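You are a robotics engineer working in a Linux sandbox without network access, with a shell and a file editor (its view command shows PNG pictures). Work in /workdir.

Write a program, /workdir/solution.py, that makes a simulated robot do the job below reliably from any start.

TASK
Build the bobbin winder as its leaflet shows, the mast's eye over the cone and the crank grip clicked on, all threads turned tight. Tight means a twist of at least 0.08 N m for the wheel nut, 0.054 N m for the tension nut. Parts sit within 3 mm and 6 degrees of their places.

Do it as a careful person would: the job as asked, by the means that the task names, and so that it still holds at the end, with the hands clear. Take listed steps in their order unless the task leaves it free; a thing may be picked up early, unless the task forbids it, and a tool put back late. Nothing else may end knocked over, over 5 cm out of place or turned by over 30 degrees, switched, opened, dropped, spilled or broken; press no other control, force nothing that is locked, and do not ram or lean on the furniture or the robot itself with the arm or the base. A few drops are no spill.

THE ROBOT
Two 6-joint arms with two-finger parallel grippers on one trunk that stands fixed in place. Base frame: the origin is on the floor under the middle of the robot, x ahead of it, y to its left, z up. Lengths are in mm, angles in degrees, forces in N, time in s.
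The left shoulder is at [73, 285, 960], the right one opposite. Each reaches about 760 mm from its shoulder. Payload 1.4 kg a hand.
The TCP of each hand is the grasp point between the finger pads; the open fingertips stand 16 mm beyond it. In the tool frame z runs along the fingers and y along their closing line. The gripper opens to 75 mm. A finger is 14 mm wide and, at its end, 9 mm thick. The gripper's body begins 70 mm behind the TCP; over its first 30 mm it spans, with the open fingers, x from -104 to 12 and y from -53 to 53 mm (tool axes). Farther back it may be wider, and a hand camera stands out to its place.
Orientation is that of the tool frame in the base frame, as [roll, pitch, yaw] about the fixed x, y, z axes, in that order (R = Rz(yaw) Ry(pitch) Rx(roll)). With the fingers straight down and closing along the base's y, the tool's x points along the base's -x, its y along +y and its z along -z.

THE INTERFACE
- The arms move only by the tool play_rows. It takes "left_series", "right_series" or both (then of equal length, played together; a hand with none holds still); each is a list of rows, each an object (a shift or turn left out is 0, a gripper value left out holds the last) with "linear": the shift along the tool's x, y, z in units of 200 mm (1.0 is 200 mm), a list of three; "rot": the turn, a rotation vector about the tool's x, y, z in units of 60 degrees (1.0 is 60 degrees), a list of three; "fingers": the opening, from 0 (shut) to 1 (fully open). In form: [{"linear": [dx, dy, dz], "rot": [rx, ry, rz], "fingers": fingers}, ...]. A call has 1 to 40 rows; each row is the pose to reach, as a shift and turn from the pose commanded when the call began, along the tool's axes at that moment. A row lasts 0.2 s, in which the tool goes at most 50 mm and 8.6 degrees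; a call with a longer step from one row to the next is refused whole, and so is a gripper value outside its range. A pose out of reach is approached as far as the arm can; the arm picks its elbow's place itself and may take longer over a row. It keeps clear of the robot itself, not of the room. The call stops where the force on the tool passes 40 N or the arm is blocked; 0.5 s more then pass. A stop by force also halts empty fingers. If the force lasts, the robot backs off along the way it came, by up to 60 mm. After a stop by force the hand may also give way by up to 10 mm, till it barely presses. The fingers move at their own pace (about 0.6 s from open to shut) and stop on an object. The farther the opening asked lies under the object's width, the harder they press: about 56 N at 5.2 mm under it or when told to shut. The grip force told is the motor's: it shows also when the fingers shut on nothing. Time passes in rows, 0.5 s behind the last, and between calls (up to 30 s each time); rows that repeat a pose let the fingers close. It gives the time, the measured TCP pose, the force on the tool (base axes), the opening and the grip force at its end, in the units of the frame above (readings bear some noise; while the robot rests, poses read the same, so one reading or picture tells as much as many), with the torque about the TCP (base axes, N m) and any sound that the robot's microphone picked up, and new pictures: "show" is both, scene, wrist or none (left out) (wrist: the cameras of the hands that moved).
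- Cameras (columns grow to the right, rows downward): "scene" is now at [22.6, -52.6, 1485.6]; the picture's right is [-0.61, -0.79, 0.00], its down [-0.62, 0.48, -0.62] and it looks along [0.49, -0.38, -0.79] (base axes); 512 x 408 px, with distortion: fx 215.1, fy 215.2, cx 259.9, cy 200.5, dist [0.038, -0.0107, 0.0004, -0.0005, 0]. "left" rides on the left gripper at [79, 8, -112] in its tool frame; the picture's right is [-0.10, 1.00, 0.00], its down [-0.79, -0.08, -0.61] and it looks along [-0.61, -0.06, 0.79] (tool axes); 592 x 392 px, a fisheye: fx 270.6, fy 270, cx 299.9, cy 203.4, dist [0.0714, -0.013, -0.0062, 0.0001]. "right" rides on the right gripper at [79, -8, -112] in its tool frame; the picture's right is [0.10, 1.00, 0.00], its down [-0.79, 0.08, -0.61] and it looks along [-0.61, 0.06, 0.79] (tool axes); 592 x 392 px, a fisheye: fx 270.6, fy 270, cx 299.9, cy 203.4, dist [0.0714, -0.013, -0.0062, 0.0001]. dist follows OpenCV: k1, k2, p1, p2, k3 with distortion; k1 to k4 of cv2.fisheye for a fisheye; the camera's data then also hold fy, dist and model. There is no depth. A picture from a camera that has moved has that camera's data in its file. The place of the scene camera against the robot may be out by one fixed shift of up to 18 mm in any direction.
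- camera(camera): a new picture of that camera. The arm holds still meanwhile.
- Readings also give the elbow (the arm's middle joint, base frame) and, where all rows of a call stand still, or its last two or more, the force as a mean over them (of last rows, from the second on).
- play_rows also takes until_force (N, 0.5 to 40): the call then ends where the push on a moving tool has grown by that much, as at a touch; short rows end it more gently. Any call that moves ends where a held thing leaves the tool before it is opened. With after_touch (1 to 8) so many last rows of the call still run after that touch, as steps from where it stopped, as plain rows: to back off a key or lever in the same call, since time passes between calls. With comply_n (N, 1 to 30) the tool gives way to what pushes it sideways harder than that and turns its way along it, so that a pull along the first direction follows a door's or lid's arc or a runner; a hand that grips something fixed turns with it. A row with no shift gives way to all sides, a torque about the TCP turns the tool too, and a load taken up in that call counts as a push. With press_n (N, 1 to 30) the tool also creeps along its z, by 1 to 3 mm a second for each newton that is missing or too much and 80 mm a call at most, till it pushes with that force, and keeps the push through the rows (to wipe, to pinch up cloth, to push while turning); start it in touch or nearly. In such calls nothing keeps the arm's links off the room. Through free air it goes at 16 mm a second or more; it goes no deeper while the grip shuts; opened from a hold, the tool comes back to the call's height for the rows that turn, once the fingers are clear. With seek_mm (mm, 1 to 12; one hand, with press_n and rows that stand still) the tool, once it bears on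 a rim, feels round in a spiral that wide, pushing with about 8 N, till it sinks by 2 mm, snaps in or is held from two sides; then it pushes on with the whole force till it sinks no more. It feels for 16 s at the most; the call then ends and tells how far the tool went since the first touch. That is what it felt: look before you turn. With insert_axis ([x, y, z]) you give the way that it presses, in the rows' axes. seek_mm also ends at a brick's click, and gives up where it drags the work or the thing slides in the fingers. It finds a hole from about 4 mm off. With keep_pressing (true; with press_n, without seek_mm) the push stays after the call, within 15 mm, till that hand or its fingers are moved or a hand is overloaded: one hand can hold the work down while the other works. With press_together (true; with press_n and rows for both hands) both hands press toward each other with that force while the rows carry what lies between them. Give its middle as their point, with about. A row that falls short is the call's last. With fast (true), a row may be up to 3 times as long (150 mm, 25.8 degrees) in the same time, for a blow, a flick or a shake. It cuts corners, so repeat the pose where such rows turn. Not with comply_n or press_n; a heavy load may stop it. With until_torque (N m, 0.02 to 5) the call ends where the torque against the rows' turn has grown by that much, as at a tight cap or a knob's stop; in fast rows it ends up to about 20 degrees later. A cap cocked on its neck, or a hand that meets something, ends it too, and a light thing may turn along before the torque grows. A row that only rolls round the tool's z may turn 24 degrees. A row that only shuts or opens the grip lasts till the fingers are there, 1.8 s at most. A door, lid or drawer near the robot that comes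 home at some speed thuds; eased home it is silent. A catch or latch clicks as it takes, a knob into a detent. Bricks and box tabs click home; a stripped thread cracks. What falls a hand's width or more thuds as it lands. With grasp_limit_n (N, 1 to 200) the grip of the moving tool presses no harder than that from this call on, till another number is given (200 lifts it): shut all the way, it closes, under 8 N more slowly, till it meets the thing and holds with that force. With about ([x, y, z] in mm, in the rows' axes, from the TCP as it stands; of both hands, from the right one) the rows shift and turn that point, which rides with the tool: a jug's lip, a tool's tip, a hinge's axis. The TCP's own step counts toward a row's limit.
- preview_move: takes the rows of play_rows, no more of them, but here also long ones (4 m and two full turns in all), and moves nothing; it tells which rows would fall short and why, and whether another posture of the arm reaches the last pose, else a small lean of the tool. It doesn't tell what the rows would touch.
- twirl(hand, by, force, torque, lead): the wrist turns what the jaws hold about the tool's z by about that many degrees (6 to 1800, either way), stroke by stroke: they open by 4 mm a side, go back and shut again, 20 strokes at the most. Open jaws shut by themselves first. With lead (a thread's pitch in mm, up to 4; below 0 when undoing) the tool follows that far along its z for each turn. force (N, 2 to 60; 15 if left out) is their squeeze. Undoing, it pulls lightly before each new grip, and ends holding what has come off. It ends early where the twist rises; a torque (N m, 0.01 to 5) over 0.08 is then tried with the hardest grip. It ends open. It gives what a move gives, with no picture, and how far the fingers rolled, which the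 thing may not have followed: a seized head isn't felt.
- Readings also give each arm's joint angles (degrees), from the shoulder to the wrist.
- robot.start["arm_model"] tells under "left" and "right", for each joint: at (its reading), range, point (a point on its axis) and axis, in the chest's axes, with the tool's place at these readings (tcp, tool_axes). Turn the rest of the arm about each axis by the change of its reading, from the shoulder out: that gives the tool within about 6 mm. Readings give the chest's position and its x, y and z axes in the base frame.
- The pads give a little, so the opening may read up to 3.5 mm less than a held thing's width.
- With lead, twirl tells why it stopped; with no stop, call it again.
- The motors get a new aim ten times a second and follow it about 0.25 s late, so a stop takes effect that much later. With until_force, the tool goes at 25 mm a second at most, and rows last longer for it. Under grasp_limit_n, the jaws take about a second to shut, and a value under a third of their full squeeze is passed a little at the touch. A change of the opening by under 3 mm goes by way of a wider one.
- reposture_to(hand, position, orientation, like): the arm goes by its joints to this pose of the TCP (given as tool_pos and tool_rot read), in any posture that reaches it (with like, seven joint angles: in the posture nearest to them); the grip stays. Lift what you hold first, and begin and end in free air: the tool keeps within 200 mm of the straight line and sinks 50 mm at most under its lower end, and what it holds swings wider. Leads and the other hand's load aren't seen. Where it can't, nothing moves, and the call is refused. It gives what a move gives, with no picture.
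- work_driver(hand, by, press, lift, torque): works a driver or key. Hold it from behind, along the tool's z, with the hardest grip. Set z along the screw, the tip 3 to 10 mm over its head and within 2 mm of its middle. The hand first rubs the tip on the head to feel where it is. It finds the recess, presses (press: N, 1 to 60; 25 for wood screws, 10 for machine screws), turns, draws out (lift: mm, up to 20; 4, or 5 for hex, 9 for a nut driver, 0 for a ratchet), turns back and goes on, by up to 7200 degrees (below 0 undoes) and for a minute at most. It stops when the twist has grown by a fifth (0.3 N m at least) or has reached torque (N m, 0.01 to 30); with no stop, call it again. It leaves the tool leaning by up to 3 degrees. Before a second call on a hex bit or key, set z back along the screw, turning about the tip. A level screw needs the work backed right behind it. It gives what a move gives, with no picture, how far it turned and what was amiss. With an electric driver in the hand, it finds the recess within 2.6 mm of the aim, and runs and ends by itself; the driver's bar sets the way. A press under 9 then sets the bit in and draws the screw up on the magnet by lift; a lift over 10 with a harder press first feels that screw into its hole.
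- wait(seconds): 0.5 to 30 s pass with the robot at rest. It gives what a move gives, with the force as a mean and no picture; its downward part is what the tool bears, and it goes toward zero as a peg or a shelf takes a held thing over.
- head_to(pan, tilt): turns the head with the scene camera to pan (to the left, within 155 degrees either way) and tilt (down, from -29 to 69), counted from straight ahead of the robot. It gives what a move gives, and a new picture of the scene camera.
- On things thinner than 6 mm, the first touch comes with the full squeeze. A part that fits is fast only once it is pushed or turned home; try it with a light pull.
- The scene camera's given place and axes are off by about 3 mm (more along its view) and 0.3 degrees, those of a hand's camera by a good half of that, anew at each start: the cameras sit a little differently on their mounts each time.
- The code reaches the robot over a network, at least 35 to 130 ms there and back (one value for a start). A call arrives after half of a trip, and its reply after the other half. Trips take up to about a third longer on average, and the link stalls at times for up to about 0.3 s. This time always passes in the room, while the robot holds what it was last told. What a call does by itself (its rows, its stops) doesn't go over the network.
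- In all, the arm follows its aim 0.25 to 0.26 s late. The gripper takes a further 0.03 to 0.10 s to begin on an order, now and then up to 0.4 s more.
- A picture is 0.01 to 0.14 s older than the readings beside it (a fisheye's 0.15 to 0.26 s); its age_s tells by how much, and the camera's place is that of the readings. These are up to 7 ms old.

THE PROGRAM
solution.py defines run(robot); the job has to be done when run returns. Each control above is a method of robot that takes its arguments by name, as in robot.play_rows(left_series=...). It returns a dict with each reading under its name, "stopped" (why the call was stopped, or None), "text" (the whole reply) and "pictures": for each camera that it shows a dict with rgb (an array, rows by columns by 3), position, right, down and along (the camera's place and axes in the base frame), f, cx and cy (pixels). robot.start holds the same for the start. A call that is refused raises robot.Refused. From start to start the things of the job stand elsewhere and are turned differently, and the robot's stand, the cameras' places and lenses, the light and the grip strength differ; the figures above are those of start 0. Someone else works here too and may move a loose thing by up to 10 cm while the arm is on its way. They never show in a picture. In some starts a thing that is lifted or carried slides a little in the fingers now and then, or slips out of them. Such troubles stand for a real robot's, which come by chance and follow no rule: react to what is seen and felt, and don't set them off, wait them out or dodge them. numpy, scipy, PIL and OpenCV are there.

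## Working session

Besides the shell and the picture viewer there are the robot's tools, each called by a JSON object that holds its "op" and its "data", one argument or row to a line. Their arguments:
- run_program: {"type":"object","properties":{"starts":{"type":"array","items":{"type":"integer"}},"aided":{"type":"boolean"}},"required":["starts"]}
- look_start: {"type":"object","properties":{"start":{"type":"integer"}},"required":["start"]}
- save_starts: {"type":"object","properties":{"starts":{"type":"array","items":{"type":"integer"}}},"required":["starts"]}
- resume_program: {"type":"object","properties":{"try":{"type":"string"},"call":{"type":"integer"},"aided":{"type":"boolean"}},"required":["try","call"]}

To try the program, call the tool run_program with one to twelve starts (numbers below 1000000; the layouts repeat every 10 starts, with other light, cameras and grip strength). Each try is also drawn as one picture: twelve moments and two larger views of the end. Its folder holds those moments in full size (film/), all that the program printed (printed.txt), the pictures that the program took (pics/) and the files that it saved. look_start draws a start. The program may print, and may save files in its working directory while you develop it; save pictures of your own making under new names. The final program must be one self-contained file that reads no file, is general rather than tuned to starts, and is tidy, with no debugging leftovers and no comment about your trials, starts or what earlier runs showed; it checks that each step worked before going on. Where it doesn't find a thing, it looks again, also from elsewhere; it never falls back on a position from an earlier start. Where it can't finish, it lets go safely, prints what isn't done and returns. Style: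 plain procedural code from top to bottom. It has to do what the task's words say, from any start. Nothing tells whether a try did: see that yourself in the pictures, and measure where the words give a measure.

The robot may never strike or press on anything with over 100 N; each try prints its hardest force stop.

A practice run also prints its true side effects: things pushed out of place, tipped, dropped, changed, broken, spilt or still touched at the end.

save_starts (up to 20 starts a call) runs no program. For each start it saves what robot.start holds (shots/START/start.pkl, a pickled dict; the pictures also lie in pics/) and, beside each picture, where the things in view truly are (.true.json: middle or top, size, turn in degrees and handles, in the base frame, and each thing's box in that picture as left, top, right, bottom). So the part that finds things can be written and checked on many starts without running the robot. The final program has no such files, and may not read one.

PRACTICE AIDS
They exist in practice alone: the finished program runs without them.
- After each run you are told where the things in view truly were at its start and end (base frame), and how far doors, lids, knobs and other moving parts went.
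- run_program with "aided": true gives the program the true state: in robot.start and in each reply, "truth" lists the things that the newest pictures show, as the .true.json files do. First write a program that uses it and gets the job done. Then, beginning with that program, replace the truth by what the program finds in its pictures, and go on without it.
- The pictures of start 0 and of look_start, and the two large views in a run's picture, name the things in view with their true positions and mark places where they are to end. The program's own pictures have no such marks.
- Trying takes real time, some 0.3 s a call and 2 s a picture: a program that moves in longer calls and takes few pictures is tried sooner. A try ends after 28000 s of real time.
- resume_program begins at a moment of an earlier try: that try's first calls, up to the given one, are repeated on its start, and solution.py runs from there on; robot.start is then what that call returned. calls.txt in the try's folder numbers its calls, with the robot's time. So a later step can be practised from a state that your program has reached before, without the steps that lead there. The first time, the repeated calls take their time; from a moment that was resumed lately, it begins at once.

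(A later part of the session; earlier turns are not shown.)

```bash
cd /workdir; cat src/f_find.py
```

```text
# ------------------------------------------------------------------ finding the parts

def on_bench(points, margin=0.0):
    """Which points lie over the part of the bench where the winder's parts can be."""
    x, y = np.moveaxis(apply(inv(job.bench), points)[..., :2], -1, 0)
    return (x > -430 + margin) & (x < 200) & (y > margin - job.wall) & (y < 160 - margin) & (
        apply(inv(job.leaflet), points)[..., 0] < 200 * (y < (inv(job.bench) @ job.leaflet)[1, 3] - LEAFLET_WIDTH / 2) - margin)


def tints(view):
    """For each pixel, how much lighter, redder and yellower than the table it is."""
    if not hasattr(view, "tints"):
        r, g, b = np.moveaxis(np.log(view.rgb.astype(np.float32) + 10), 2, 0)
        image = np.dstack([(r + g + b) / 3, r - g, g - b])
        uv = np.stack(np.meshgrid(np.arange(4, image.shape[1], 8.0), np.arange(4, image.shape[0], 8.0)), -1)
        table = shown(view, uv) & on_bench(at_height(view, uv, TABLE), 15).reshape(uv.shape[:2])
        cells = sample(image, uv)
        usual = np.median(cells[table if table.sum() > 20 else shown(view, uv)], 0)
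        plain = (table & np.all(abs(cells - usual) < (0.35, 0.06, 0.06), -1)).astype(np.float32)
        light = cv2.GaussianBlur(plain * (cells[..., 0] - usual[0]), (0, 0), 4) / (cv2.GaussianBlur(plain, (0, 0), 4) + 0.02)
        view.tints = image - usual
        view.tints[..., 0] -= cv2.resize(light, image.shape[1::-1])
    return view.tints


def silhouette(view, shape, T, cover):
    """Pixels that a shape at T covers, and the solids in cover leave open."""
    corners = pixels(view, np.vstack([apply(s.T, np.array([(x, y, z) for x in (-1, 1) for y in (-1, 1) for z in s.z[[0, -1]]])
                                            * np.r_[s.half + s.r.max(), 1]) for s in placed(shape, T)]))
    low, high = corners.min(0), corners.max(0)
    step = max(np.sqrt(np.prod(high - low) / 500), 0.7)
    uv = np.stack(np.meshgrid(np.arange(low[0], high[0], step), np.arange(low[1], high[1], step)), -1).reshape(-1, 2)
    uv = uv[shown(view, uv)] if len(uv) else uv
    if len(uv) < 10:
        return uv[:0]
    eye, along = view.T[:3, 3], rays(view, uv)
    covered = np.any([hides(s, eye + 1000 * along, eye) for s in placed(shape, T)], 0)
    for s in cover:
        covered &= ~hides(s, eye + (norm(T[:3, 3] - eye) - 12) * along, eye)
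    return uv[covered]


def likeness(tint, kind):
    """How well pixels match the colour of this kind of thing, from 0 to 1."""
    light, red, yellow = LOOKS[kind]
    hue = np.exp(-0.5 * ((tint[..., 1] - red) ** 2 + (tint[..., 2] - yellow) ** 2) / (0.05 + 0.22 * np.hypot(red, yellow)) ** 2)
    return hue * np.clip(tint[..., 0] / light, 0, 1) if light else hue


def sharpness(view, points):
    """How well a picture shows these points; zero where it doesn't."""
    eye = view.T[:3, 3]
    over_trunk = eye[0] + (points[..., 0] - eye[0]) * (eye[2] - 855) / (eye[2] - points[..., 2]) < 172
    return shown(view, pixels(view, points)) * ~(over_trunk & (eye[2] > 855)) * (200 / norm(points - eye, axis=-1)) ** 3


def best_views(views, point, count):
    rated = sorted(((sharpness(view, point + [(0, 0, 0), (12, 0, 0), (-12, 0, 0), (0, 12, 0), (0, -12, 0)]).min(), i)
                    for i, view in enumerate(views)), reverse=True)
    return [views[i] for rate, i in rated[:count] if rate > 0.15 * rated[0][0]]


def blur_of(view, thing):
    """The doubt about the camera's own pose, as it bears on a thing in the picture."""
    return np.diag(np.repeat([0.3, 0.5 + norm(thing.T[:3, 3] - view.T[:3, 3]) / 200], 3) ** 2)


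def fit_thing(view, thing, search=0.0):
    cover = others(thing, thing.T[:3, 3])
    found = fit(view, thing.shape, thing.T, thing.doubt + blur_of(view, thing), search, cover)
    covered = silhouette(view, thing.shape, found.T, cover)
    found.colour = likeness(sample(tints(view), covered), thing.kind).mean() if len(covered) else 0.0
    found.good = found.score > 0.42 and found.colour > 0.15
    return found


def sight(view, thing, search=0.0):
    """Fits a thing in a picture; a good fit corrects its pose and narrows the doubt about it."""
    found, blur = fit_thing(view, thing, search), blur_of(view, thing)
    if found.good:
        weight = found.info - found.info @ np.linalg.solve(found.info + inv(blur), found.info)
        thing.T = thing.T @ motion(thing.doubt @ np.linalg.solve(thing.doubt + blur, step_of(inv(thing.T) @ found.T)))
        thing.doubt = inv(inv(thing.doubt) + weight)
    return found


def suppose(thing, T, across, tipping=0.3, high=0.3):
    """Takes a thing to be at T, give or take so many mm across, degrees of tipping and mm in height."""
    round_ = lean(T) < 20 and thing.kind not in ("board", "block", "wheel", "mast")
    frame = np.kron(np.eye(2), T[:3, :3])
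    thing.T, thing.doubt = T, frame.T @ np.diag(np.square([tipping, tipping, 0.3 if round_ else 3, across, across, high])) @ frame


def middle_of(thing):
    return apply(thing.T, (-12, -8, 90) if thing.kind == "mast" else (0, 0, thing.shape[0].z[-1] / 2))


CELL = 2.0
BENCH_GRID = np.stack(np.meshgrid(np.arange(-450, 200, CELL), np.arange(-640, 180, CELL), [0], indexing="ij"), -1)[:, :, 0]


def bench_map(views, kind, height):
    """Points of the bench at this height, and how much all pictures together show this kind's colour there."""
    points = apply(job.bench, BENCH_GRID + height * UP)
    total, weights = np.zeros(points.shape[:2]), np.full(points.shape[:2], 0.01)
    for view in views:
        if height not in view.maps:
            view.maps[height] = pixels(view, points).astype(np.float32), sharpness(view, points).astype(np.float16)
        uv, weight = view.maps[height]
        total += weight * cv2.remap(likeness(tints(view), kind).astype(np.float32), uv, None, cv2.INTER_LINEAR)
        weights += weight
    return points, (total / weights).astype(np.float32)


def patches(views, kind, height, half, radius, count, taken):
    """Level poses, best first, of patches of this kind's colour that have the form of a rounded slab."""
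    points, like = bench_map(views, kind, height)
    side = np.arange(-int((max(half) + radius + 14) / CELL), int((max(half) + radius + 14) / CELL) + 1) * CELL
    cells, yaws, scores = np.stack(np.meshgrid(side, side, indexing="ij"), -1), np.arange(0, 180, min(180, 330 / (max(half) + 1e-9))), []
    for yaw in yaws:
        out = norm(np.maximum(abs(cells @ turn("z", yaw)[:2, :2]) - half, 0), axis=-1) - radius
        inside, around = out < 0, (out > 4) & (out < 12)
        scores.append(cv2.filter2D(like, -1, (inside / inside.sum() - 1.3 * around / around.sum()).astype(np.float32)))
    best, found = np.max(scores, 0) * on_bench(points) * np.exp(-(np.maximum(BENCH_GRID[..., 1] - 20, 0) / 70) ** 2), []
    for thing in taken:
        s = placed(thing.shape, thing.T)[0]
        best[norm(np.maximum(abs(apply(inv(s.T), points))[..., :2] - s.half, 0), axis=-1) < s.r.max() + 3] = 0
    while len(found) < count and best.max() > 0.04:
        i, j = np.unravel_index(np.argmax(best), best.shape)
        yaw = heading(job.bench[:3, 0]) + yaws[np.argmax([score[i, j] for score in scores])]
        found.append((best[i, j], shift(*points[i, j, :2], TABLE) @ turn("z", yaw)))
        best[norm(points - points[i, j], axis=-1) < radius + max(half) + 10] = 0
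    return found


def judge(views, thing, search):
    """A guess: how well the thing, as it is supposed to be, explains its best pictures, and its fitted pose."""
    fits = [sight(view, thing, search) for view in best_views(views, middle_of(thing), 3)]
    return Record(rating=sum(found.score + 0.25 * found.colour for found in fits) * 1.1 / (len(fits) + 0.4), T=thing.T, doubt=thing.doubt)


def upright(thing):
    return thing.T is not None and lean(thing.T) < 20


def first(kind):
    return next((thing for thing in job.things if thing.kind == kind and thing.T is not None), None)


def turn_to_crank(views, wheel, within=180):
    """Turns the wheel's pose to where the light top of its crank pin shows; tells whether it showed."""
    poses, light = wheel.T @ turn("z", np.arange(-within, within, 1.5)), 0
    tops, views = apply(poses, [(*CRANK, CRANK_TOP)])[:, 0], best_views(views, wheel.T[:3, 3], 3)
    beside = [apply(poses @ turn("z", angle), [(*CRANK, CRANK_TOP)])[:, 0] for angle in (-10, 10)]
    cover = others(wheel, wheel.T[:3, 3]) + placed(wheel.shape[:1], wheel.T)
    for view in views:
        tint = cv2.GaussianBlur(tints(view), (0, 0), 1.2)
        top, rim = sample(tint, pixels(view, tops)), sample(tint, pixels(view, np.array(beside))).mean(0)
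        free = shown(view, pixels(view, tops)) & ~np.any([hides(s, tops, view.T[:3, 3], 2) for s in cover], 0)
        light = light + free * (top[:, 0] - rim[:, 0] - 0.3 * abs(top[:, 1]) + 0.3 * rim[:, 1]) / len(views)
    if np.max(light) < 0.3:
        return False
    found = fit(views[0], wheel.shape[1:], poses[np.argmax(light)], (0.05, 0.05, 0.05, 1.5, 1.5, 0.1), 1.5, cover)
    wheel.T = found.T if found.score > 0.35 and len(views) == 1 else poses[np.argmax(light)]
    return found.score > 0.35


def guess_upright(views, thing):
    """Guesses about a thing that stands on the table or on one of the board's stands."""
    body, board = thing.shape[0], first("board")
    taken = [t for t in job.things if t is not thing and upright(t) and (t is not board or LOOKS[thing.kind] == WOOD)]
    found, guesses = patches(views, thing.kind, 6 * round(min(0.6 * body.z[-1], 24) / 6), body.half, body.r.max(), 9, taken), []
    places = [(strength, T) for strength, T in found if strength > 0.25 * found[0][0]]
    if board and thing.kind in ("washer", "disc"):
        places += [(0.8, T) for T in board.T @ shift(np.array([-60, 0, 60]), 0, STAND)
                   if all(norm((T - t.T)[:2, 3]) > 15 for t in taken)]
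    for strength, T in places:
        suppose(thing, T, 7)
        if thing.kind == "wheel":
            judge(views, thing, 16)
            turn_to_crank(views, thing)
            suppose(thing, thing.T, 4)
        guesses.append(judge(views, thing, 6 + 0.3 * max(body.r.max(), body.z[-1] / 2, body.half.min())))
        guesses[-1].rating += 0.25 * strength
    return guesses


def guess_rod(views, rod):
    """Guesses about the rod in either end of its block."""
    guesses, block = [], first("block")
    for x in (-25, 25) if block else ():
        suppose(rod, block.T @ shift(x, 0, 6), 1.5, 1.5)
        guesses.append(judge(views, rod, 3))
    return guesses


def ridge(views, starts, ends, radius):
    """How clearly the pictures show a thin bar between each start and end."""
    total = np.zeros(starts.shape[:-1])
    for view in views:
        points = starts[..., None, :] + np.linspace(0.1, 0.9, 14)[:, None] * (ends - starts)[..., None, :]
        across = unit(np.cross((ends - starts)[..., None, :], points - view.T[:3, 3]))
        uv = pixels(view, points)
        step = pixels(view, points + across) - uv
        reach = radius + 2 / norm(step, axis=-1, keepdims=True)
        middle, left, right = (sample(tints(view), uv + side * reach * step) for side in (0, 1, -1))
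        contrast = np.minimum(norm(middle - left, axis=-1), norm(middle - right, axis=-1)) - 2 * abs(middle[..., 1:]).max(-1) * 0.2
        total = total + (np.clip(contrast, 0, 0.3) * shown(view, uv)).mean(-1)
    return total / max(len(views), 1) / 0.3


def rate_mast(views, poses):
    """How clearly the pictures show the mast's black foot, its stem and its arm in these poses (rows)."""
    foot, neck, bend, eye = np.moveaxis(apply(poses, [(0, 0, 0), (0, 0, MAST_FOOT), (0, 0, MAST_TOP), (*MAST_EYE, MAST_TOP)]), 1, 0)
    along = apply(poses, np.array([3, 8, 15, 22, 29, 36, 41, -11, -8, 52, 55])[:, None] * UP)
    black = sum(likeness(sample(tints(view), pixels(view, along)), "tyre") for view in views) / len(views)
    sunk = np.maximum(TABLE + 2 - np.minimum(np.minimum(foot[:, 2], bend[:, 2]), eye[:, 2]), 0) / 20 + (eye[:, 2] - TABLE) / 1000
    return np.column_stack([0.5 * ridge(views, foot, neck, 5) + 0.8 * (black[:, :7].mean(1) - black[:, 7:].mean(1)),
                            ridge(views, neck, bend, 2), ridge(views, bend, eye, 2) - sunk])


def polish_mast(views, mast, T):
    """A list with the guess that comes of nudging this pose of the mast, or an empty one."""
    near = best_views(views, apply(T, (0, 0, 90)), 4)
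    for size in (1, 0.7, 0.4) if near else ():
        nudges = motion(job.rng.normal(0, size, (300, 6)) * (1.2, 1.2, 4, 1.5, 1.5, 2) * (np.arange(300) > 0)[:, None])
        tried = T @ shift(0, 0, 60) @ nudges @ shift(0, 0, -60)
        shows = rate_mast(near, tried)
        T, shows = tried[np.argmax(shows.sum(1))], shows[np.argmax(shows.sum(1))]
    if not near or shows.min() < 0.15 or not on_bench(apply(T, [(0, 0, 20), (0, 0, MAST_TOP)]), -15).all():
        return []
    suppose(mast, T, 2, 2, 1.5)
    guess = judge(views, mast, 0)
    guess.rating = 0.75 * guess.rating + 0.25 * shows.min() + 0.3 * shows.mean()
    return [guess]


def guess_mast(views, mast):
    """Guesses about the lying mast: first its black foot, then its stem, then its arm."""
    guesses, taken = [], [t for t in job.things if t is not mast and upright(t) and t.kind not in ("block", "rod")]
    for _, foot in patches(views, "tyre", 6, np.array([16.0, 0.0]), 4.5, 5, taken):
        yaw, rise, side = (a.ravel() for a in np.meshgrid(np.r_[-13:14, 167:194], np.arange(-2, 13, 2.0), (-2, 0, 2)))
        poses = foot @ turn("z", yaw) @ shift(0, side, 5) @ turn("y", 90 - rise) @ shift(0, 0, -MAST_FOOT / 2)
        stems = ridge(best_views(views, foot[:3, 3], 4), *np.moveaxis(apply(poses, [(0, 0, MAST_FOOT), (0, 0, MAST_TOP)]), 1, 0), 2)
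        roll, along = (a.ravel() for a in np.meshgrid(np.arange(0, 360, 4.0), np.arange(-12, 13, 2.0)))
        poses = poses[np.argmax(stems - rise / 300)] @ shift(0, 0, along) @ turn("z", roll)
        near = best_views(views, apply(poses[0], (0, 0, 90)), 4)
        if stems.max() > 0.15 and near:
            shows = rate_mast(near, poses).sum(1)
            for _ in range(3):
                guesses += polish_mast(views, mast, poses[np.argmax(shows)])
                shows[abs(wrap(roll - roll[np.argmax(shows)])) < 30] = -9
    return guesses


def guesses_about(views, thing):
    guesses = {"mast": guess_mast, "rod": guess_rod}.get(thing.kind, guess_upright)(views, thing)
    thing.T = None
    return sorted(guesses, key=lambda guess: -guess.rating)


def find(views, thing):
    """Finds a thing in these pictures; where they leave a doubt, it adds closer ones of the likeliest places."""
    checked = []
    for _ in range(6):
        guesses = guesses_about(views, thing)
        if not guesses:
            return False
        best = guesses[0]
        rival = max([g.rating for g in guesses if norm((g.T - best.T) @ (-30, 0, 0, 1) if thing.kind == "mast" else (g.T - best.T)[:3, 3]) > 15
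                     and thing.kind != "disc"], default=0)
        unchecked = [g for g in guesses if all(norm((g.T - T)[:3, 3]) > 25 for T in checked)]
        if best.rating > max(0.8, rival + 0.2) or best.rating > 0.7 and not any(g is best for g in unchecked):
            thing.T, thing.doubt = best.T, best.doubt
            return True
        if not unchecked:
            return False
        thing.T = unchecked[0].T
        checked.append(thing.T)
        views.append(look_at(middle_of(thing), 200, before=best_views(views, middle_of(thing), 1), skip=[thing]))
    thing.T = None
    return False


def find_parts(views):
    """Finds the plainest things first, since they tell where the others can't be."""
    for kind in ("wheel", "cone", "board", "block", "rod", "washer", "disc", "disc", "seat", "crank grip", "bobbin",
                 "tension nut", "tyre", "wheel nut", "mast", "spindle", "spring"):
        find(views, new_thing(kind))
```

```bash
cd /workdir; cat dev/hook.py dev/aid.py dev/l2.sh dev/tr.py dev/pics.py dev/build.sh dev/sub.py; ls runs | tail -12; ls runs/025_start78
```

```text
# ---- dev only
import pickle as _pk, time as _time, sys as _sys, traceback as _tb, os as _os
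np.set_printoptions(precision=2,suppress=True,linewidth=200)
class _Proxy:
    def __init__(s,robot): s.r=robot; s.start=robot.start; s.Refused=robot.Refused; s.n=0; s.f=open('calls.pkl','wb'); s.truth={}; s.note('start',{},robot.start); s.last=robot.start
    def note(s,name,k,r):
        if r.get('truth'): s.newest=r['truth']
        for t in r.get('truth',[]):
            key=t['name']
            if key=='tension disc':
                ds=[k_ for k_ in s.truth if k_.startswith(key)]; near=[k_ for k_ in ds if norm(np.subtract(s.truth[k_]['centre'],t['centre']))<5]
                key=near[0] if near else key+str(len(ds))
            s.truth[key]=t
        rr=dict(r); rr['pictures']={c:{a:b for a,b in p.items() if a!='rgb'} for c,p in r.get('pictures',{}).items()}
        _pk.dump(('call',s.n,name,k,rr),s.f); s.f.flush(); s.last=r if 'clock' in r else s.last
    def __getattr__(s,name):
        def f(**k):
            s.n+=1; r=getattr(s.r,name)(**k); s.note(name,k,r); return r
        return f
def log(*a):
    t=' '.join(str(round(float(x),2)) if isinstance(x,(float,np.floating)) else str(x) for x in a)
    with open('log.txt','a') as f: f.write(f'[{job.robot.n} {job.robot.last["clock"]:.0f}] {t}\n')
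def save(*a): _pk.dump(a,job.robot.f); job.robot.f.flush()
_view_of=view_of
def view_of(picture,hand=None):
    v=_view_of(picture,hand); v.n=job.robot.n; save('view',v.n,{k:x for k,x in vars(v).items() if k not in('rgb','open','slopes','maps','tints')},{h:(a.fault,a.mount) for h,a in job.arms.items()}); return v
_fit=fit
def fit(view,shape,T,spread,search=0.,cover=(),guesses=(np.eye(4),)):
    f=_fit(view,shape,T,spread,search,cover,guesses); name=[k for k,x in SHAPES.items() if x is shape]; f.name=name
    if _sys._getframe(1).f_code.co_name not in _QUIET: save('fit',view.n,name[0] if name else shape,T,f.T,f.score,f.count,view.T,list(cover))
    return f
_QUIET=set()
def checkpoint(tag):
    log('CHECKPOINT',tag); st={k:v for k,v in vars(job).items() if k not in('robot',)}
    _pk.dump((st,job.robot.truth),open(f'ckpt_{job.robot.n}.pkl','wb'))
def restore(robot,path):
    st,truth=_pk.load(open(path,'rb')); vars(job).clear(); vars(job).update(st); job.robot=robot; robot.truth=truth; robot.n=int(path.split('_')[-1][:-4]); robot.newest=[]
    for t in job.things:
        if t.kind in SHAPES and not getattr(t,'own_shape',False): t.shape=SHAPES[t.kind]
_run=globals().get('run')
def run(robot):
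    p=_Proxy(robot); job.robot=p; t0=_time.process_time()
    try: (globals().get('main') or _run)(p)
    except Exception: log(_tb.format_exc()); print(_tb.format_exc()[-400:])
    log('END cpu',_time.process_time()-t0)
def sounds(): return [l for l in job.robot.last['text'].split(chr(10)) if not l.startswith(('left','right','chest','head','clock'))]
def resume(robot,run,n):
    restore(robot,_glob.glob(f'/workdir/runs/{run}_*/ckpt_{n}.pkl')[0]); r=robot.wait(seconds=0.5); was={h:a.q for h,a in job.arms.items()}; note_readings(r)
    for h in HANDS:
        if abs(was[h]-job.arms[h].q).max()>0.3: log('resume differs',h,job.arms[h].q-was[h]); take_over(h,r)
import glob as _glob
NAMES={'washer':'thrust washer','wheel':'drive wheel','wheel nut':'wheel nut','crank grip':'crank grip','spindle':'winder spindle','tyre':'rubber tyre','bobbin':'plastic bobbin','disc':'tension disc0','disc2':'tension disc1','spring':'tension spring','tension nut':'tension nut','rod':'cone rod','seat':'cone seat','cone':'winding cone'}
def true_base():
    b=job.robot.truth.get('winder base'); return b and shift(*b['centre'][:2],TABLE)@turn('z',b['yaw'])
def true_of(part,origin=None):
    if true_base() is None or where(part) is None: return None
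    n=NAMES.get(part.kind,'thread mast').rstrip('0'); off=true_base()@inv(job.base.T); p=apply(off,where(part)[:3,3])
    ts=[t for t in job.robot.newest if t['name']==n]
    if not ts: return None
    t=min(ts,key=lambda t:norm(np.array(t['centre'])-p)); c=apply(inv(true_base()),t['centre'])
    c=c-[0,0,t['size'][2]/2] if part.kind!='mast' else c-(inv(job.base.T)@where(part))[:3,:3]@[-29,-20.5,79]
    return np.r_[c-(0 if origin is None else origin),t['tilt']].round(1)
def inb(T): return (inv(job.base.T)@T)[:3,3]
def tl(T): return int(round((180-lean(T))*np.sign(-T[2,0])))
def wrapf(name,after=None,before=None):
    f=globals()[name]
    def g(*a,**k):
        if before: before(*a,**k)
        r=f(*a,**k)
        if after: after(r,*a,**k)
        return r
    globals()[name]=g
def caller(n=3): return _sys._getframe(n).f_code.co_name
def _m(r,w,touching=False):
    part=w.part
    log('  touch' if touching else '  near',r.round(1),'true',true_of(part,inb(mouth_of(w.step))),'slip',step_of(inv(part.grasped)@part.in_hand)[3:].round(1),'sc',job.hs,job.bs,*(['SLID',part.slid] if part.slid else []))
wrapf('measure',_m)
wrapf('sight_held',lambda r,*a,**k:setattr(job,'hs',round(r.score,2)))
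wrapf('sight_base',lambda r,*a,**k:setattr(job,'bs',round(r.score,2)))
wrapf('pick',lambda r,hand,part,G,lift=True:log(' picked w',job.arms[hand].width,'sc',getattr(job,'hs',0),'slip',step_of(inv(part.grasped)@part.in_hand).round(1),'err',true_of(part,inb(where(part))),*(['SLID',part.slid] if part.slid else [])),lambda hand,part,G,lift=True:log(' pick',part.kind,hand,'tilt',tl(part.T@G),'at',G[:3,3].round(0)))
def _ft(r,view,thing,search=0.):
    if caller(3)=='pick' or caller(4)=='inspect': log('  see',thing.kind,'pick' if caller(3)=='pick' else 'insp',r.score,r.colour,(r.T-thing.T)[:3,3].round(1))
wrapf('fit_thing',_ft)
wrapf('find',lambda r,views,th:log(' find',th.kind,r,len(views),true_of(th,inb(th.T)) if r else ''))
wrapf('inspect_mast',lambda r,m,h:log(' inspect mast',r,true_of(m,inb(m.T))))
wrapf('find_again',None,lambda th:log(' FIND AGAIN',th.kind))
wrapf('lay_down',lambda r,hand,part,T:log(' laid',part.kind,T[:3,3].round(0),'err',true_of(part,inb(T))))
wrapf('is_seated',lambda r,w:log(' seated',r,'seen',(inb(w.part.T)-inb(mouth_of(w.step))-[0,0,w.seat]).round(1),'true',true_of(w.part,inb(mouth_of(w.step))+[0,0,w.seat])))
wrapf('plan_work',lambda w,*a:log(' work yaw',w.yaw,'stroke',w.stroke,'tilt',tl(tool_over(w,UP))))
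wrapf('sight_crank',lambda r,v,a:log('   crank',r,heading(first('wheel').seat[:3,0])))
wrapf('eye_is_over_cone',lambda r,m:log(' eye',r,heading(m.seat[:3,0])))
wrapf('has_entered',lambda r,w:log('  in?',r,foot_of(w).round(1)))
wrapf('rub',lambda r,w,m,rad,*a:log('  rub',np.round(m[:2],1),rad,foot_of(w).round(1)))
wrapf('lower',lambda r,w:log('  lowered',r))
wrapf('catches',lambda r,w,m:log('  catches',r))
wrapf('withdraw',None,lambda w:log('  withdraw'))
wrapf('bear_down',lambda r,w,n:log('  push',n,foot_of(w).round(1)))
def _o(r,w,place,to,*a,**k):
    if to>0: log('  stroke',round(turned_by(w)),'M',r[w.hand+'_moment'][2],'w',job.arms[w.hand].width,'z',foot_of(w)[2],'STOP' if r['stopped'] else '')
wrapf('swing',_o)
def _c(r,control,**k):
    s=[l for l in sounds() if l.strip() and 'picture' not in l]
    if r.get('stopped') and 'until_torque' not in k or any(w in r['text'] for w in ('click','thud','crack','heard','sound')): log('  TEXT',r.get('stopped'),s)
wrapf('call',_c)
def _sr(views):
    for h in HANDS: log(h,job.arms[h].fault.round(1),sum(s.hand==h and s.site is not None for s in job.sightings))
    if true_base() is not None: log('base off',step_of(inv(true_base())@job.base.T),'wall',job.wall)
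wrapf('survey_room',_sr)
wrapf('find_parts',lambda r,v:checkpoint('survey'))
wrapf('fit_on',lambda r,part,step,n:log('RESULT',step.kind,r,'cpu',int(_time.process_time())),lambda part,step,n:log('STEP',step.kind,n))
wrapf('do_step',lambda r,step:checkpoint(step.kind))
_print=print
def print(*a): log('PRINT',*a); _print(*a)
_QUIET|={'<listcomp>'}
_fit2=fit
def _sv(r,view,part,touching=False): save('fit',view.n,part.kind,r.T,r.T,r.score,r.count,view.T,[])
wrapf('sight_held',_sv)
#!/bin/sh
# l2.sh start from to
/workdir/dev/lg.sh $1 | awk -v a=$2 -v b=$3 '{n=substr($1,2)+0} n>=a && n<=b' | grep -v "CHECK\|RESULT" | sed 's/^\[\([0-9]*\) [0-9]*\]/\1/; s/ slip \[[^]]*\] sc/ sc/; s/ \]/]/g' | cut -c1-${W:-120}
# tr.py run name n1 n2 ...: true place in the true base's frame
exec(open('/workdir/dev/common.py').read())
run,L=load(sys.argv[1]); B=None; ns=list(map(int,sys.argv[3:]))
for e in L:
    if e[0]=='call' and e[4].get('truth'):
        for t in e[4]['truth']:
            if t['name']=='winder base': B=shift(*t['centre'][:2],TABLE)@turn('z',t['yaw'])
        if e[1] in ns or len(ns)==2 and ns[0]<=e[1]<=ns[1]:
            for t in e[4]['truth']:
                if sys.argv[2] in t['name']: print(e[1],t['name'],apply(inv(B),t['centre']).round(1),'tilt',t['tilt'],'yaw',round(wrap(t['yaw']-heading(B[:3,0]))))
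# pics.py run:n,n ... : raw pictures with the last held fit
exec(open('/workdir/dev/common.py').read())
ims=[]; sc=float(os.environ.get('SC',1))
for arg in sys.argv[1:]:
    r,ns=arg.split(':'); run,L=load(r); allv=[e[1] for e in L if e[0]=='view']
    for n in map(int,ns.split(',')):
        n=min(allv,key=lambda m:abs(m-n)); v=get_view(run,L,n); im=canvas(v,sc,.8); txt=''
        fs=[e for e in L if e[0]=='fit' and e[1]==n and isinstance(e[2],str)]; best={}
        for e in fs:
            if e[2] not in best or e[5]>=best[e[2]][5]: best[e[2]]=e
        for (k,e),col in zip(best.items(),[(0,255,0),(0,0,255),(255,255,0),(255,0,255)]*5):
            v.T=e[7]; txt+=f' {k} {e[5]:.2f}/{e[6]}'
            if not os.environ.get('RAW'): draw(im,v,SHAPES[k],e[4],sc,col,e[8],9)
        ims.append(label(im[::-1,::-1] if os.environ.get('FLIP') else im,f'{r[-2:]}:{n}{txt}'))
sheet(ims,int(os.environ.get('COLS',3)))
#!/bin/sh
# usage: build.sh [experiment file]; "final" leaves the hook out
cd /workdir
if [ "$1" = final ]; then cat src/*.py > solution.py; else cat src/*.py dev/hook.py dev/aid.py $1 > solution.py; fi
python -m py_compile solution.py && wc -l solution.py
def sub(f,a,b,n=1):
    f=[x for x in __import__('glob').glob('/workdir/src/*.py') if x.split('/')[-1].startswith(f)][0] if '/' not in f else f
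    s=open(f).read(); assert a in s,(f,a); open(f,'w').write(s.replace(a,b,n))
def between(f,a,b,new):
    f=[x for x in __import__('glob').glob('/workdir/src/*.py') if x.split('/')[-1].startswith(f)][0] if '/' not in f else f
    s=open(f).read(); i=s.index(a); j=s.index(b,i+1) if b else len(s); open(f,'w').write(s[:i]+new+s[j:])
023_start54
023_start57
024_start60
024_start62
024_start63
024_start64
024_start67
025_start70
025_start72
025_start74
025_start76
025_start78
calls.pkl
calls.txt
ckpt_1082.pkl
ckpt_111.pkl
ckpt_1341.pkl
ckpt_136.pkl
ckpt_248.pkl
ckpt_270.pkl
ckpt_320.pkl
ckpt_414.pkl
ckpt_438.pkl
ckpt_465.pkl
ckpt_48.pkl
ckpt_489.pkl
ckpt_516.pkl
ckpt_597.pkl
ckpt_632.pkl
film
film.png
log.txt
pics
printed.txt
solution.py
```

```bash
cd /workdir; cat dev/lg.sh; for s in 70 72 74 76 78; do echo == $s; grep -E "STEP|PRINT|END" runs/025_start$s/log.txt | sed 's/^\[\([0-9]*\) [0-9]*\]/\1/' | sed 's/PRINT Trying the //; s/STEP //' | cut -c1-70 | tr '\n' ';'; echo; done
```

```text
#!/bin/sh
# lg.sh start [from-line-pattern]
f=$(ls -d /workdir/runs/*_start$1 | tail -1)/log.txt
if [ -n "$2" ]; then sed -n "/$2/,\$p" $f; else cat $f; fi | sed 's/np.float64//g; s/  */ /g; s/\[ /[/g; s/\. / /g; s/\.\]/]/g; s/-0 /0 /g; s/; the commanded.*//' | cut -c1-${W:-170}
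== 70
53 washer 0;79 wheel 0;114 wheel nut 0;198 crank grip 0;222 spindle 0;259 tyre 0;303 bobbin 0;328 disc 0;356 disc 0;383 spring 0;411 tension nut 0;502 rod 0;531 seat 0;627 seat again: the seat didn't go on;631 seat 1;716 seat again: the seat didn't go on;727 seat 2;828 seat again: the seat didn't go on;832 seat 3;919 seat again: the seat didn't go on;930 seat 4;1036 cone 0;1080 mast 0;1153 mast 1;1161 mast again: the mast isn't where it was;1166 mast 2;1180 mast again: the fingers missed the mast;1185 mast 3;1193 mast again: the mast isn't where it was;1198 mast 4;1210 mast again: the fingers missed the mast;1215 mast 5;1223 mast again: the mast isn't where it was;1228 mast 6;1236 mast again: the mast isn't where it was;1241 mast 7;1249 mast again: the mast isn't where it was;1252 PRINT Not done (the mast could not be fitted): mast;1256 END cpu 261.05;
== 72
53 washer 0;80 wheel 0;115 wheel nut 0;237 crank grip 0;258 spindle 0;283 tyre 0;331 bobbin 0;352 disc 0;381 disc 0;415 spring 0;735 spring again: the spring didn't go on;736 PRINT The left hand didn't get clear: the left arm can't reach tha;738 spring 1;738 spring again: the spring can't be brought to its place in this gra;749 spring 2;772 tension nut 0;917 rod 0;953 seat 0;1040 cone 0;1064 cone again: the base isn't where it was;1068 cone 1;1070 cone again: the base isn't where it was;1081 cone 2;1105 cone again: the base isn't where it was;1109 cone 3;1111 cone again: the base isn't where it was;1122 cone 4;1143 cone again: the base isn't where it was;1147 cone 5;1149 cone again: the base isn't where it was;1160 cone 6;1184 cone again: the base isn't where it was;1188 cone 7;1190 cone again: the base isn't where it was;1199 PRINT Not done (the cone could not be fitted): cone, mast;1203 END cpu 174.47;
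== 74
52 washer 0;80 wheel 0;137 wheel nut 0;144 wheel nut again: the fingers missed the wheel nut;149 wheel nut 1;248 crank grip 0;274 spindle 0;406 tyre 0;525 bobbin 0;548 disc 0;581 disc 0;605 spring 0;631 tension nut 0;778 tension nut again: the tension nut didn't get tight;783 tension nut 1;804 rod 0;839 seat 0;867 cone 0;976 cone again: the cone didn't go on;980 cone 1;1069 cone again: the cone didn't go on;1080 cone 2;1123 cone 3;1147 mast 0;1165 mast again: the base isn't where it was;1169 mast 1;1171 mast again: the base isn't where it was;1182 mast 2;1210 mast again: the base isn't where it was;1214 mast 3;1216 mast again: the base isn't where it was;1227 mast 4;1256 mast again: the base isn't where it was;1260 mast 5;1262 mast again: the base isn't where it was;1273 mast 6;1295 mast again: the base isn't where it was;1299 mast 7;1301 mast again: the base isn't where it was;1310 PRINT Not done (the mast could not be fitted): mast;1314 END cpu 238.33;
== 76
58 washer 0;84 wheel 0;111 wheel nut 0;235 crank grip 0;258 spindle 0;291 tyre 0;327 bobbin 0;350 disc 0;398 disc 0;425 spring 0;458 tension nut 0;597 rod 0;620 seat 0;647 seat again: the fingers missed the mast;653 seat 1;822 cone 0;836 cone again: the base isn't where it was;841 cone 1;844 cone again: the base isn't where it was;856 cone 2;959 cone again: the cone didn't go on;963 cone 3;1045 cone again: the cone didn't go on;1056 cone 4;1101 mast 0;1146 mast again: the base isn't where it was;1150 mast 1;1152 mast again: the base isn't where it was;1163 mast 2;1191 mast again: the base isn't where it was;1195 mast 3;1197 mast again: the base isn't where it was;1208 mast 4;1226 mast again: the base isn't where it was;1230 mast 5;1232 mast again: the base isn't where it was;1243 mast 6;1270 mast again: the base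 isn't where it was;1274 mast 7;1276 mast again: the base isn't where it was;1285 PRINT Not done (the mast could not be fitted): mast;1289 END cpu 257.87;
== 78
48 washer 0;111 wheel 0;136 wheel nut 0;248 crank grip 0;270 spindle 0;295 spindle again: the left arm can't reach that far;296 PRINT The left hand didn't get clear: the left arm can't reach tha;298 spindle 1;320 tyre 0;343 tyre again: the left arm can't reach that far;344 PRINT The left hand didn't get clear: the left arm can't reach tha;346 tyre 1;367 tyre again: the left arm can't reach that far;368 PRINT The left hand didn't get clear: the left arm can't reach tha;370 tyre 2;414 bobbin 0;438 disc 0;465 disc 0;489 spring 0;516 tension nut 0;597 rod 0;632 seat 0;727 seat again: the seat didn't go on;731 seat 1;818 seat again: the seat didn't go on;829 seat 2;926 seat again: the seat didn't go on;930 seat 3;1041 seat again: the seat didn't go on;1052 seat 4;1082 cone 0;1178 cone again: the cone didn't go on;1183 cone 1;1267 cone again: the cone didn't go on;1279 cone 2;1341 mast 0;1415 mast again: the mast has left the hand;1417 mast 1;1431 mast again: something holds the right arm back;1436 mast 2;1438 mast again: something holds the right arm back;1443 mast 3;1445 mast again: something holds the right arm back;1450 mast 4;1452 mast again: something holds the right arm back;1457 mast 5;1459 mast again: something holds the right arm back;1464 mast 6;1466 mast again: something holds the right arm back;1471 mast 7;1473 mast again: something holds the right arm back;1476 PRINT Not done (the mast could not be fitted): mast;1480 END cpu 267.36;
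```

```bash
cd /workdir; W=130 dev/l2.sh 78 270 415
```

```text
270 STEP spindle 0
273 see spindle insp 0.88 0.9 [-0.5 -0.4 -0.4]
273 pick spindle left tilt 40 at [4 4 29]
275 see spindle pick 0.55 0.29 [2.4 -0.3 -0.2]
279 see spindle pick 0.58 0.15 [-0.8 0.3 -0.4]
283 see spindle pick 0.59 0.15 [-0.4 0.1 0.3]
286 picked w 16.9 sc 0.51 slip [-0.6 0.6 0 -0.3 -0.4 0.6] err [-0.1 0.6 -0.1 0]
286 work yaw 120.0 stroke 0.0 tilt 38
288 near [-2 5 15.8] true [-0.6 3.3 16.5 1] sc 0.47 0.77
290 near [1.3 -0.8 5.1] true [2 -2.2 5.5 2] sc 0.5 0.79
291 in? False [-2.4 2.6 -0.6]
292 touch [-3.8 5.4 0.9] true [-1.2 4.1 1.5 1] sc 0.48 0.67
293 rub [0 -0.7] 2.0 [-0.6 2.7 1.4]
293 in? False [-0.6 2.7 1.4]
294 rub [0 -0.7] 2.7 [1.5 3.4 1.5]
294 in? False [1.5 3.4 1.5]
294 withdraw
295 PRINT Trying the spindle again: the left arm can't reach that far
296 PRINT The left hand didn't get clear: the left arm can't reach that far
298 STEP spindle 1
298 work yaw 120.0 stroke 0.0 tilt 39
300 near [1.2 4.1 20.1] true [3 3.4 20.5 1] sc 0.48 0.75
302 near [-1.9 4.4 2.5] true [0.5 1.7 3.5 1] sc 0.43 0.81
303 in? False [-1 3.9 -0.3]
304 touch [-0.8 3.8 0] true [2.5 0.6 0.5 1] sc 0.54 0.82
305 rub [0.6 -1.3] 2.0 [-0.7 4.1 0.1]
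305 in? False [-0.7 4.1 0.1]
306 rub [0.6 -1.3] 2.7 [-0.3 3.8 0.2]
306 in? False [-0.3 3.8 0.2]
306 withdraw
311 near [1 3.9 12.4] true [1 4.4 13.5 2] sc 0.46 0.7
313 in? True [-1.6 2.3 -10]
315 push 5 [-2.2 2 -15.7]
316 touch [4.4 1 -15.5] true [-0.6 -0.3 -12.5 1] sc 0.68 0.61
316 lowered True
320 seated True seen [-0.1 0.5 -0.5] true [0.3 0.3 0.5 0]
320 STEP tyre 0
322 see tyre insp 0.74 0.82 [-0.4 -0.2 0.7]
322 pick tyre left tilt 40 at [2 6 19]
324 see tyre pick 0.79 0.67 [1.2 -2 0.8]
327 see tyre pick 0.72 0.58 [1.6 0.4 -0.7]
330 picked w 25.7 sc 0.64 slip [0.3 0.1 0 -0.2 -0.3 0.9] err [-3.6 3.3 0 0]
330 work yaw 90.0 stroke 0.0 tilt 40
332 near [-2 1 30.6] true [-3.5 1.8 31.6 0] sc 0.69 0.79
334 near [0 2.2 6] true [-2.7 2.4 6.6 0] sc 0.64 0.7
335 in? False [-2.4 2.3 -1.6]
336 touch [-3.7 0.6 0] true [-4.3 1.2 0.6 1] sc 0.6 0.71
337 rub [0.7 -0.7] 2.0 [-2.6 -0.8 0.3]
337 in? False [-2.6 -0.8 0.3]
338 rub [0.7 -0.7] 2.7 [-1.9 -0.2 0.6]
338 in? False [-1.9 -0.2 0.6]
338 withdraw
343 near [0.1 1.2 16.2] true [-1.1 3.5 15.6 1] sc 0.66 0.79
343 PRINT Trying the tyre again: the left arm can't reach that far
344 PRINT The left hand didn't get clear: the left arm can't reach that far
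346 STEP tyre 1
346 work yaw 90.0 stroke 0.0 tilt 40
348 near [-1.1 3.2 31.6] true [-3.3 3.2 31.6 0] sc 0.67 0.83
350 near [-1.9 3.3 4.5] true [-3.2 -0.4 5.6 0] sc 0.67 0.46
351 in? False [-1.7 2.6 -1.3]
352 touch [-1.4 -2.4 -0.3] true [-2 -2 0.6 0] sc 0.71 0.8
353 rub [0.9 -0.3] 2.0 [-0.9 -3.3 0.3]
353 in? False [-0.9 -3.3 0.3]
354 rub [0.9 -0.3] 2.7 [-1.3 -2.4 0.3]
354 in? False [-1.3 -2.4 0.3]
354 withdraw
359 near [-0.5 1.3 17.8] true [-2.5 3.8 17.6 0] sc 0.62 0.86
361 in? False [-0.2 2 0]
362 touch [-0.3 2.4 -0.3] true [-1.1 3.5 0.6 0] sc 0.7 0.73
363 rub [1.3 -0.9] 2.2 [0.1 1.1 0]
363 in? False [0.1 1.1 0]
364 rub [1.3 -0.9] 2.9 [0 1.2 0.4]
364 in? False [0 1.2 0.4]
364 withdraw
367 PRINT Trying the tyre again: the left arm can't reach that far
368 PRINT The left hand didn't get clear: the left arm can't reach that far
370 STEP tyre 2
370 work yaw 100.0 stroke 0.0 tilt 39
372 near [-2.7 3.1 31.8] true [-3.3 3.2 32.6 1] sc 0.62 0.92
374 near [1.3 -1.8 6.6] true [-1.2 -1.5 7.6 1] sc 0.62 0.68
375 in? False [-2.6 2.5 -1.1]
376 touch [-5 4.8 -0.5] true [-4.4 4.8 0.6 0] sc 0.6 0.77
377 rub [1.1 -0.5] 2.0 [-3.2 5.1 -0.5]
377 in? False [-3.2 5.1 -0.5]
378 rub [1.1 -0.5] 2.7 [-2.6 4.3 0.3]
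378 in? False [-2.6 4.3 0.3]
378 withdraw
383 near [3.3 2.3 19.3] true [0.9 2.5 19.6 1] sc 0.53 0.63
385 in? False [-0.6 1.3 -1.6]
386 touch [-1.7 0.7 -0.7] true [-2.4 0.2 -0.4 0] sc 0.65 0.78
387 rub [2 -0.8] 2.2 [-0.4 2.5 -0.5]
387 in? False [-0.4 2.5 -0.5]
388 rub [2 -0.8] 2.9 [0 1.5 -0.3]
388 in? False [0 1.5 -0.3]
388 withdraw
393 near [0.2 3.2 10.7] true [-1.9 3 11.6 1] sc 0.65 0.9
395 in? False [-1 0.8 -1.9]
396 touch [-0.8 -0.6 -0.5] true [-2.4 0.2 0.6 0] sc 0.74 0.93
397 rub [1.1 -0.5] 2.4 [-1 -0.3 0]
397 in? False [-1 -0.3 0]
398 rub [1.1 -0.5] 3.1 [-0.8 0 0]
398 in? False [-0.8 0 0]
398 withdraw
403 near [-0.6 3.1 14.4] true [-3.3 3.2 14.6 1] sc 0.58 0.92
405 in? False [2.5 2.6 -1.6]
406 touch [3.7 -0.4 -0.5] true [1.8 -0.6 -0.4 1] sc 0.67 0.89
407 rub [2.7 -0.8] 2.6 [1.7 -1 -9.8]
407 in? True [1.7 -1 -9.8]
409 push 3 [1.5 -0.9 -17.6]
410 touch [2.4 0.1 -19] true [-1 -0.1 -17.4 0] sc 0.0 0.93
410 lowered True
414 seated True seen [0 0 -0.1] true [-1 -0.1 1 0]
414 STEP bobbin 0
```

```bash
cd /workdir; cat dev/common.py; cat dev/joints.py | head -30
```

```text
import sys,glob,pickle,time,os
for f in sorted(glob.glob('/workdir/src/*.py')): exec(compile(open(f).read(),f,'exec'),globals())
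np.set_printoptions(precision=2,suppress=True,linewidth=200)
def canvas(view,sc=2,g=.7):
    im=cv2.resize(view.rgb[...,::-1],None,fx=sc,fy=sc,interpolation=cv2.INTER_CUBIC); return (255*(im/255.)**g).astype(np.uint8)
def dots(im,uv,sc,col=(0,255,0),r=12):
    for p in np.reshape(uv,(-1,2)):
        if abs(p).max()<2000: cv2.circle(im,tuple(np.round(((p+.5)*sc-.5)*16).astype(int)),r,col,-1,cv2.LINE_AA,4)
def draw(im,view,shape,T,sc,col=(0,255,0),cover=(),r=12): dots(im,visible_edges(view,shape,T,cover)[1],sc,col,r)
def sheet(ims,cols,name='/workdir/out/a.png'):
    H=max(i.shape[0] for i in ims);W=max(i.shape[1] for i in ims)
    ims=[np.pad(i,((0,H-i.shape[0]),(0,W-i.shape[1]),(0,0))) for i in ims]
    while len(ims)%cols: ims.append(ims[0]*0)
    cv2.imwrite(name,np.vstack([np.hstack(ims[i:i+cols]) for i in range(0,len(ims),cols)]))
def label(im,t,at=(3,14),col=(0,255,255)):
    im=np.ascontiguousarray(im); cv2.putText(im,str(t),tuple(map(int,at)),0,.45,col,1,cv2.LINE_AA); return im
def load(run):
    run=sorted(glob.glob(f'/workdir/runs/{run}*'))[-1]; out=[]
    with open(run+'/calls.pkl','rb') as f:
        while True:
            try: out.append(pickle.load(f))
            except Exception: break
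    return run,out
def get_view(run,L,n,hand=None):
    v=[e for e in L if e[0]=='view' and e[1]==n and (hand is None or e[2]['hand']==hand)][-1]; d=v[2]; cam=d['hand'] or 'scene'
    ns=[e[1] for e in L if e[0]=='call' and cam in e[4]['pictures']]; fs=sorted(glob.glob(f'{run}/pics/*_{cam}.png'),key=lambda f:int(os.path.basename(f).split('_')[0]))
    pic=dict([e for e in L if e[0]=='call' and e[1]==n][0][4]['pictures'][cam]); pic['rgb']=cv2.imread(fs[ns.index(n)-len(ns)])[...,::-1].copy()
    job.arms={h:Record(fault=f if len(f)==14 else np.r_[f+np.r_[0,-1.7,1.5,-1.4,np.zeros(8)],0,0],mount=m,q=d.get('q'),play=d.get('play'),width=d.get('width'),holds=None) for h,(f,m) in v[3].items()}
    view=view_of(pic,d['hand']); view.n=n; return view
def reading(r,h): return pose(Rotation.from_euler('xyz',r[h+'_tool_rot'],degrees=True).as_matrix(),r[h+'_tool_pos'])
def crop(v,shape,T,p,half=13,size=220,raw=False,cover=(),more=()):
    c=pixels(v,apply(T,p)); d=norm(apply(T,p)-v.T[:3,3]); hp=half*270/d; sc=size/2/hp
    M=np.array([[sc,0,size/2-sc*c[0]],[0,sc,size/2-sc*c[1]]]); im=cv2.warpAffine(v.rgb[...,::-1],M,(size,size),flags=cv2.INTER_CUBIC).astype(float)
    lo,hi=np.percentile(im,[1,98]); im=(255*np.clip((im-lo*.6)/(hi-lo*.6+1),0,1)**.8).astype(np.uint8)
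    if not raw:
        for (sh,TT,cv),col in zip([(shape,T,cover)]+list(more),[(0,0,255),(0,255,0),(255,255,0),(255,0,255)]*9):
            for u in visible_edges(v,sh,TT,cv)[1]:
                if abs(M@np.r_[u,1]).max()<2000: cv2.circle(im,tuple(np.round((M@np.r_[u,1])*16).astype(int)),13,col,-1,cv2.LINE_AA,4)
    return im[::-1,::-1].copy()
def dimfit(make,P,free,items,spread,iters=4,prior=1.5):
    """items: records with view,T,cover. Gauss-Newton on the shape's numbers with poses free."""
    from scipy.spatial import cKDTree
    P=dict(P); P0=dict(P)
    for it in range(iters):
        H=np.eye(len(free))/prior**2; g=np.array([(P0[k]-P[k])/prior**2 for k in free]); sc=[]
        for m in items:
            v=m.view; T0=getattr(m,'T0',m.T); f=fit_edges(v,lambda at:visible_edges(v,make(P),at,m.cover),m.T,spread,(3,2,2),T0); m.T=f.T; m.score=f.score; sc.append(f.score)
            E,uv,nn=visible_edges(v,make(P),m.T,m.cover)
            if len(E)<10: continue
            reach=3 if it<iters-2 else 2
            off,con=nearest_edges(v.rgb.astype(np.float32),uv,nn,reach); w=np.clip(con/.06,0,1)**2/(1+(off/(.3*reach+.2))**2)**2*E[:,9]
            moved=project(v,apply(inv(v.T)@m.T,E[:,:3]+.05*np.eye(3)[:,None])); sl=np.sum((moved-uv)*nn,-1).T/.05
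            Jp=np.column_stack([np.radians(np.cross(E[:,:3],sl)),sl]); Jd=[]
            for k in free:
                E2=outline(v,make({**P,k:P[k]+.05}),m.T); d,i=cKDTree(np.c_[E2[:,:3],E2[:,6:9]*2]).query(np.c_[E[:,:3],E[:,6:9]*2]); dd=E2[i,:3]-E[:,:3]; dd-=np.sum(dd*E[:,3:6],1,keepdims=True)*E[:,3:6]
                Jd.append(np.where(norm(dd,axis=1)<.08,np.sum(dd*sl,1)/.05,0))
            Jd=np.array(Jd).T; A=Jp.T@(Jp*w[:,None])+np.diag(1/np.square(spread)); B=Jp.T@(Jd*w[:,None])
            H+=Jd.T@(Jd*w[:,None])-B.T@np.linalg.solve(A,B); g+=Jd.T@(w*off)-B.T@np.linalg.solve(A,Jp.T@(w*off)-step_of(inv(T0)@m.T)/np.square(spread))
        st=np.linalg.solve(H,g)
        for k,s in zip(free,st): P[k]+=float(np.clip(1.3*s,-1,1))
    print('score',np.round(np.mean(sc),3),len(items),{k:(round(P[k],2),round(float(s),2)) for k,s in zip(free,np.sqrt(np.diag(inv(H))))})
    return P
def plot(series,W=330,H=330,title=''):
    im=np.full((H,W,3),255,np.uint8); P=np.vstack([np.c_[x,y] for x,y in series]); lo,hi=P.min(0),P.max(0); hi=np.maximum(hi,lo+1e-6)
    f=lambda p:np.c_[20+(p[:,0]-lo[0])/(hi[0]-lo[0])*(W-30),H-20-(p[:,1]-lo[1])/(hi[1]-lo[1])*(H-40)].astype(np.int32)
    for v in (0,):
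        cv2.polylines(im,[f(np.array([[lo[0],v],[hi[0],v]])),f(np.array([[v,lo[1]],[v,hi[1]]]))],False,(200,200,200))
    for (x,y),c in zip(series,[(200,0,0),(0,0,200),(0,150,0),(150,0,150),(0,130,200)]*5):
        u=f(np.c_[x,y]); cv2.polylines(im,[u],False,c,1,cv2.LINE_AA)
        for p in u: cv2.circle(im,tuple(map(int,p)),2,c,-1)
    return label(im,f'{title} x {lo[0]:.1f}..{hi[0]:.1f} y {lo[1]:.2f}..{hi[1]:.2f}',col=(0,0,0))
exec(open('/workdir/dev/common.py').read())
run,L=load(sys.argv[1]); h=sys.argv[2]; lo,hi=int(sys.argv[3]),int(sys.argv[4]); aim=None; pq=pa=None
for e in L:
    if e[0]!='call' or 'clock' not in e[4]: continue
    _,n,name,k,r=e; T=reading(r,h)
    if name=='reposture_to' and k['hand']==h: aim=pose(Rotation.from_euler('xyz',k['orientation'],degrees=True).as_matrix(),k['position'])
    if aim is None: continue
    if h+'_series' in k: row=k[h+'_series'][-1]; aim=aim@motion(np.r_[np.array(row.get('rot',[0,0,0]))*60,np.array(row.get('linear',[0,0,0]))*200])
    if r['stopped']: aim=T
    q=joints_for(h,T); a=joints_for(h,aim)
    if lo<=n<=hi: print(n,len(k.get(h+'_series',[])),'daim',a-pa,'dq',q-pq,'lag',a-q,r[h+'_wrist_force'])
    pq,pa=q,a
```

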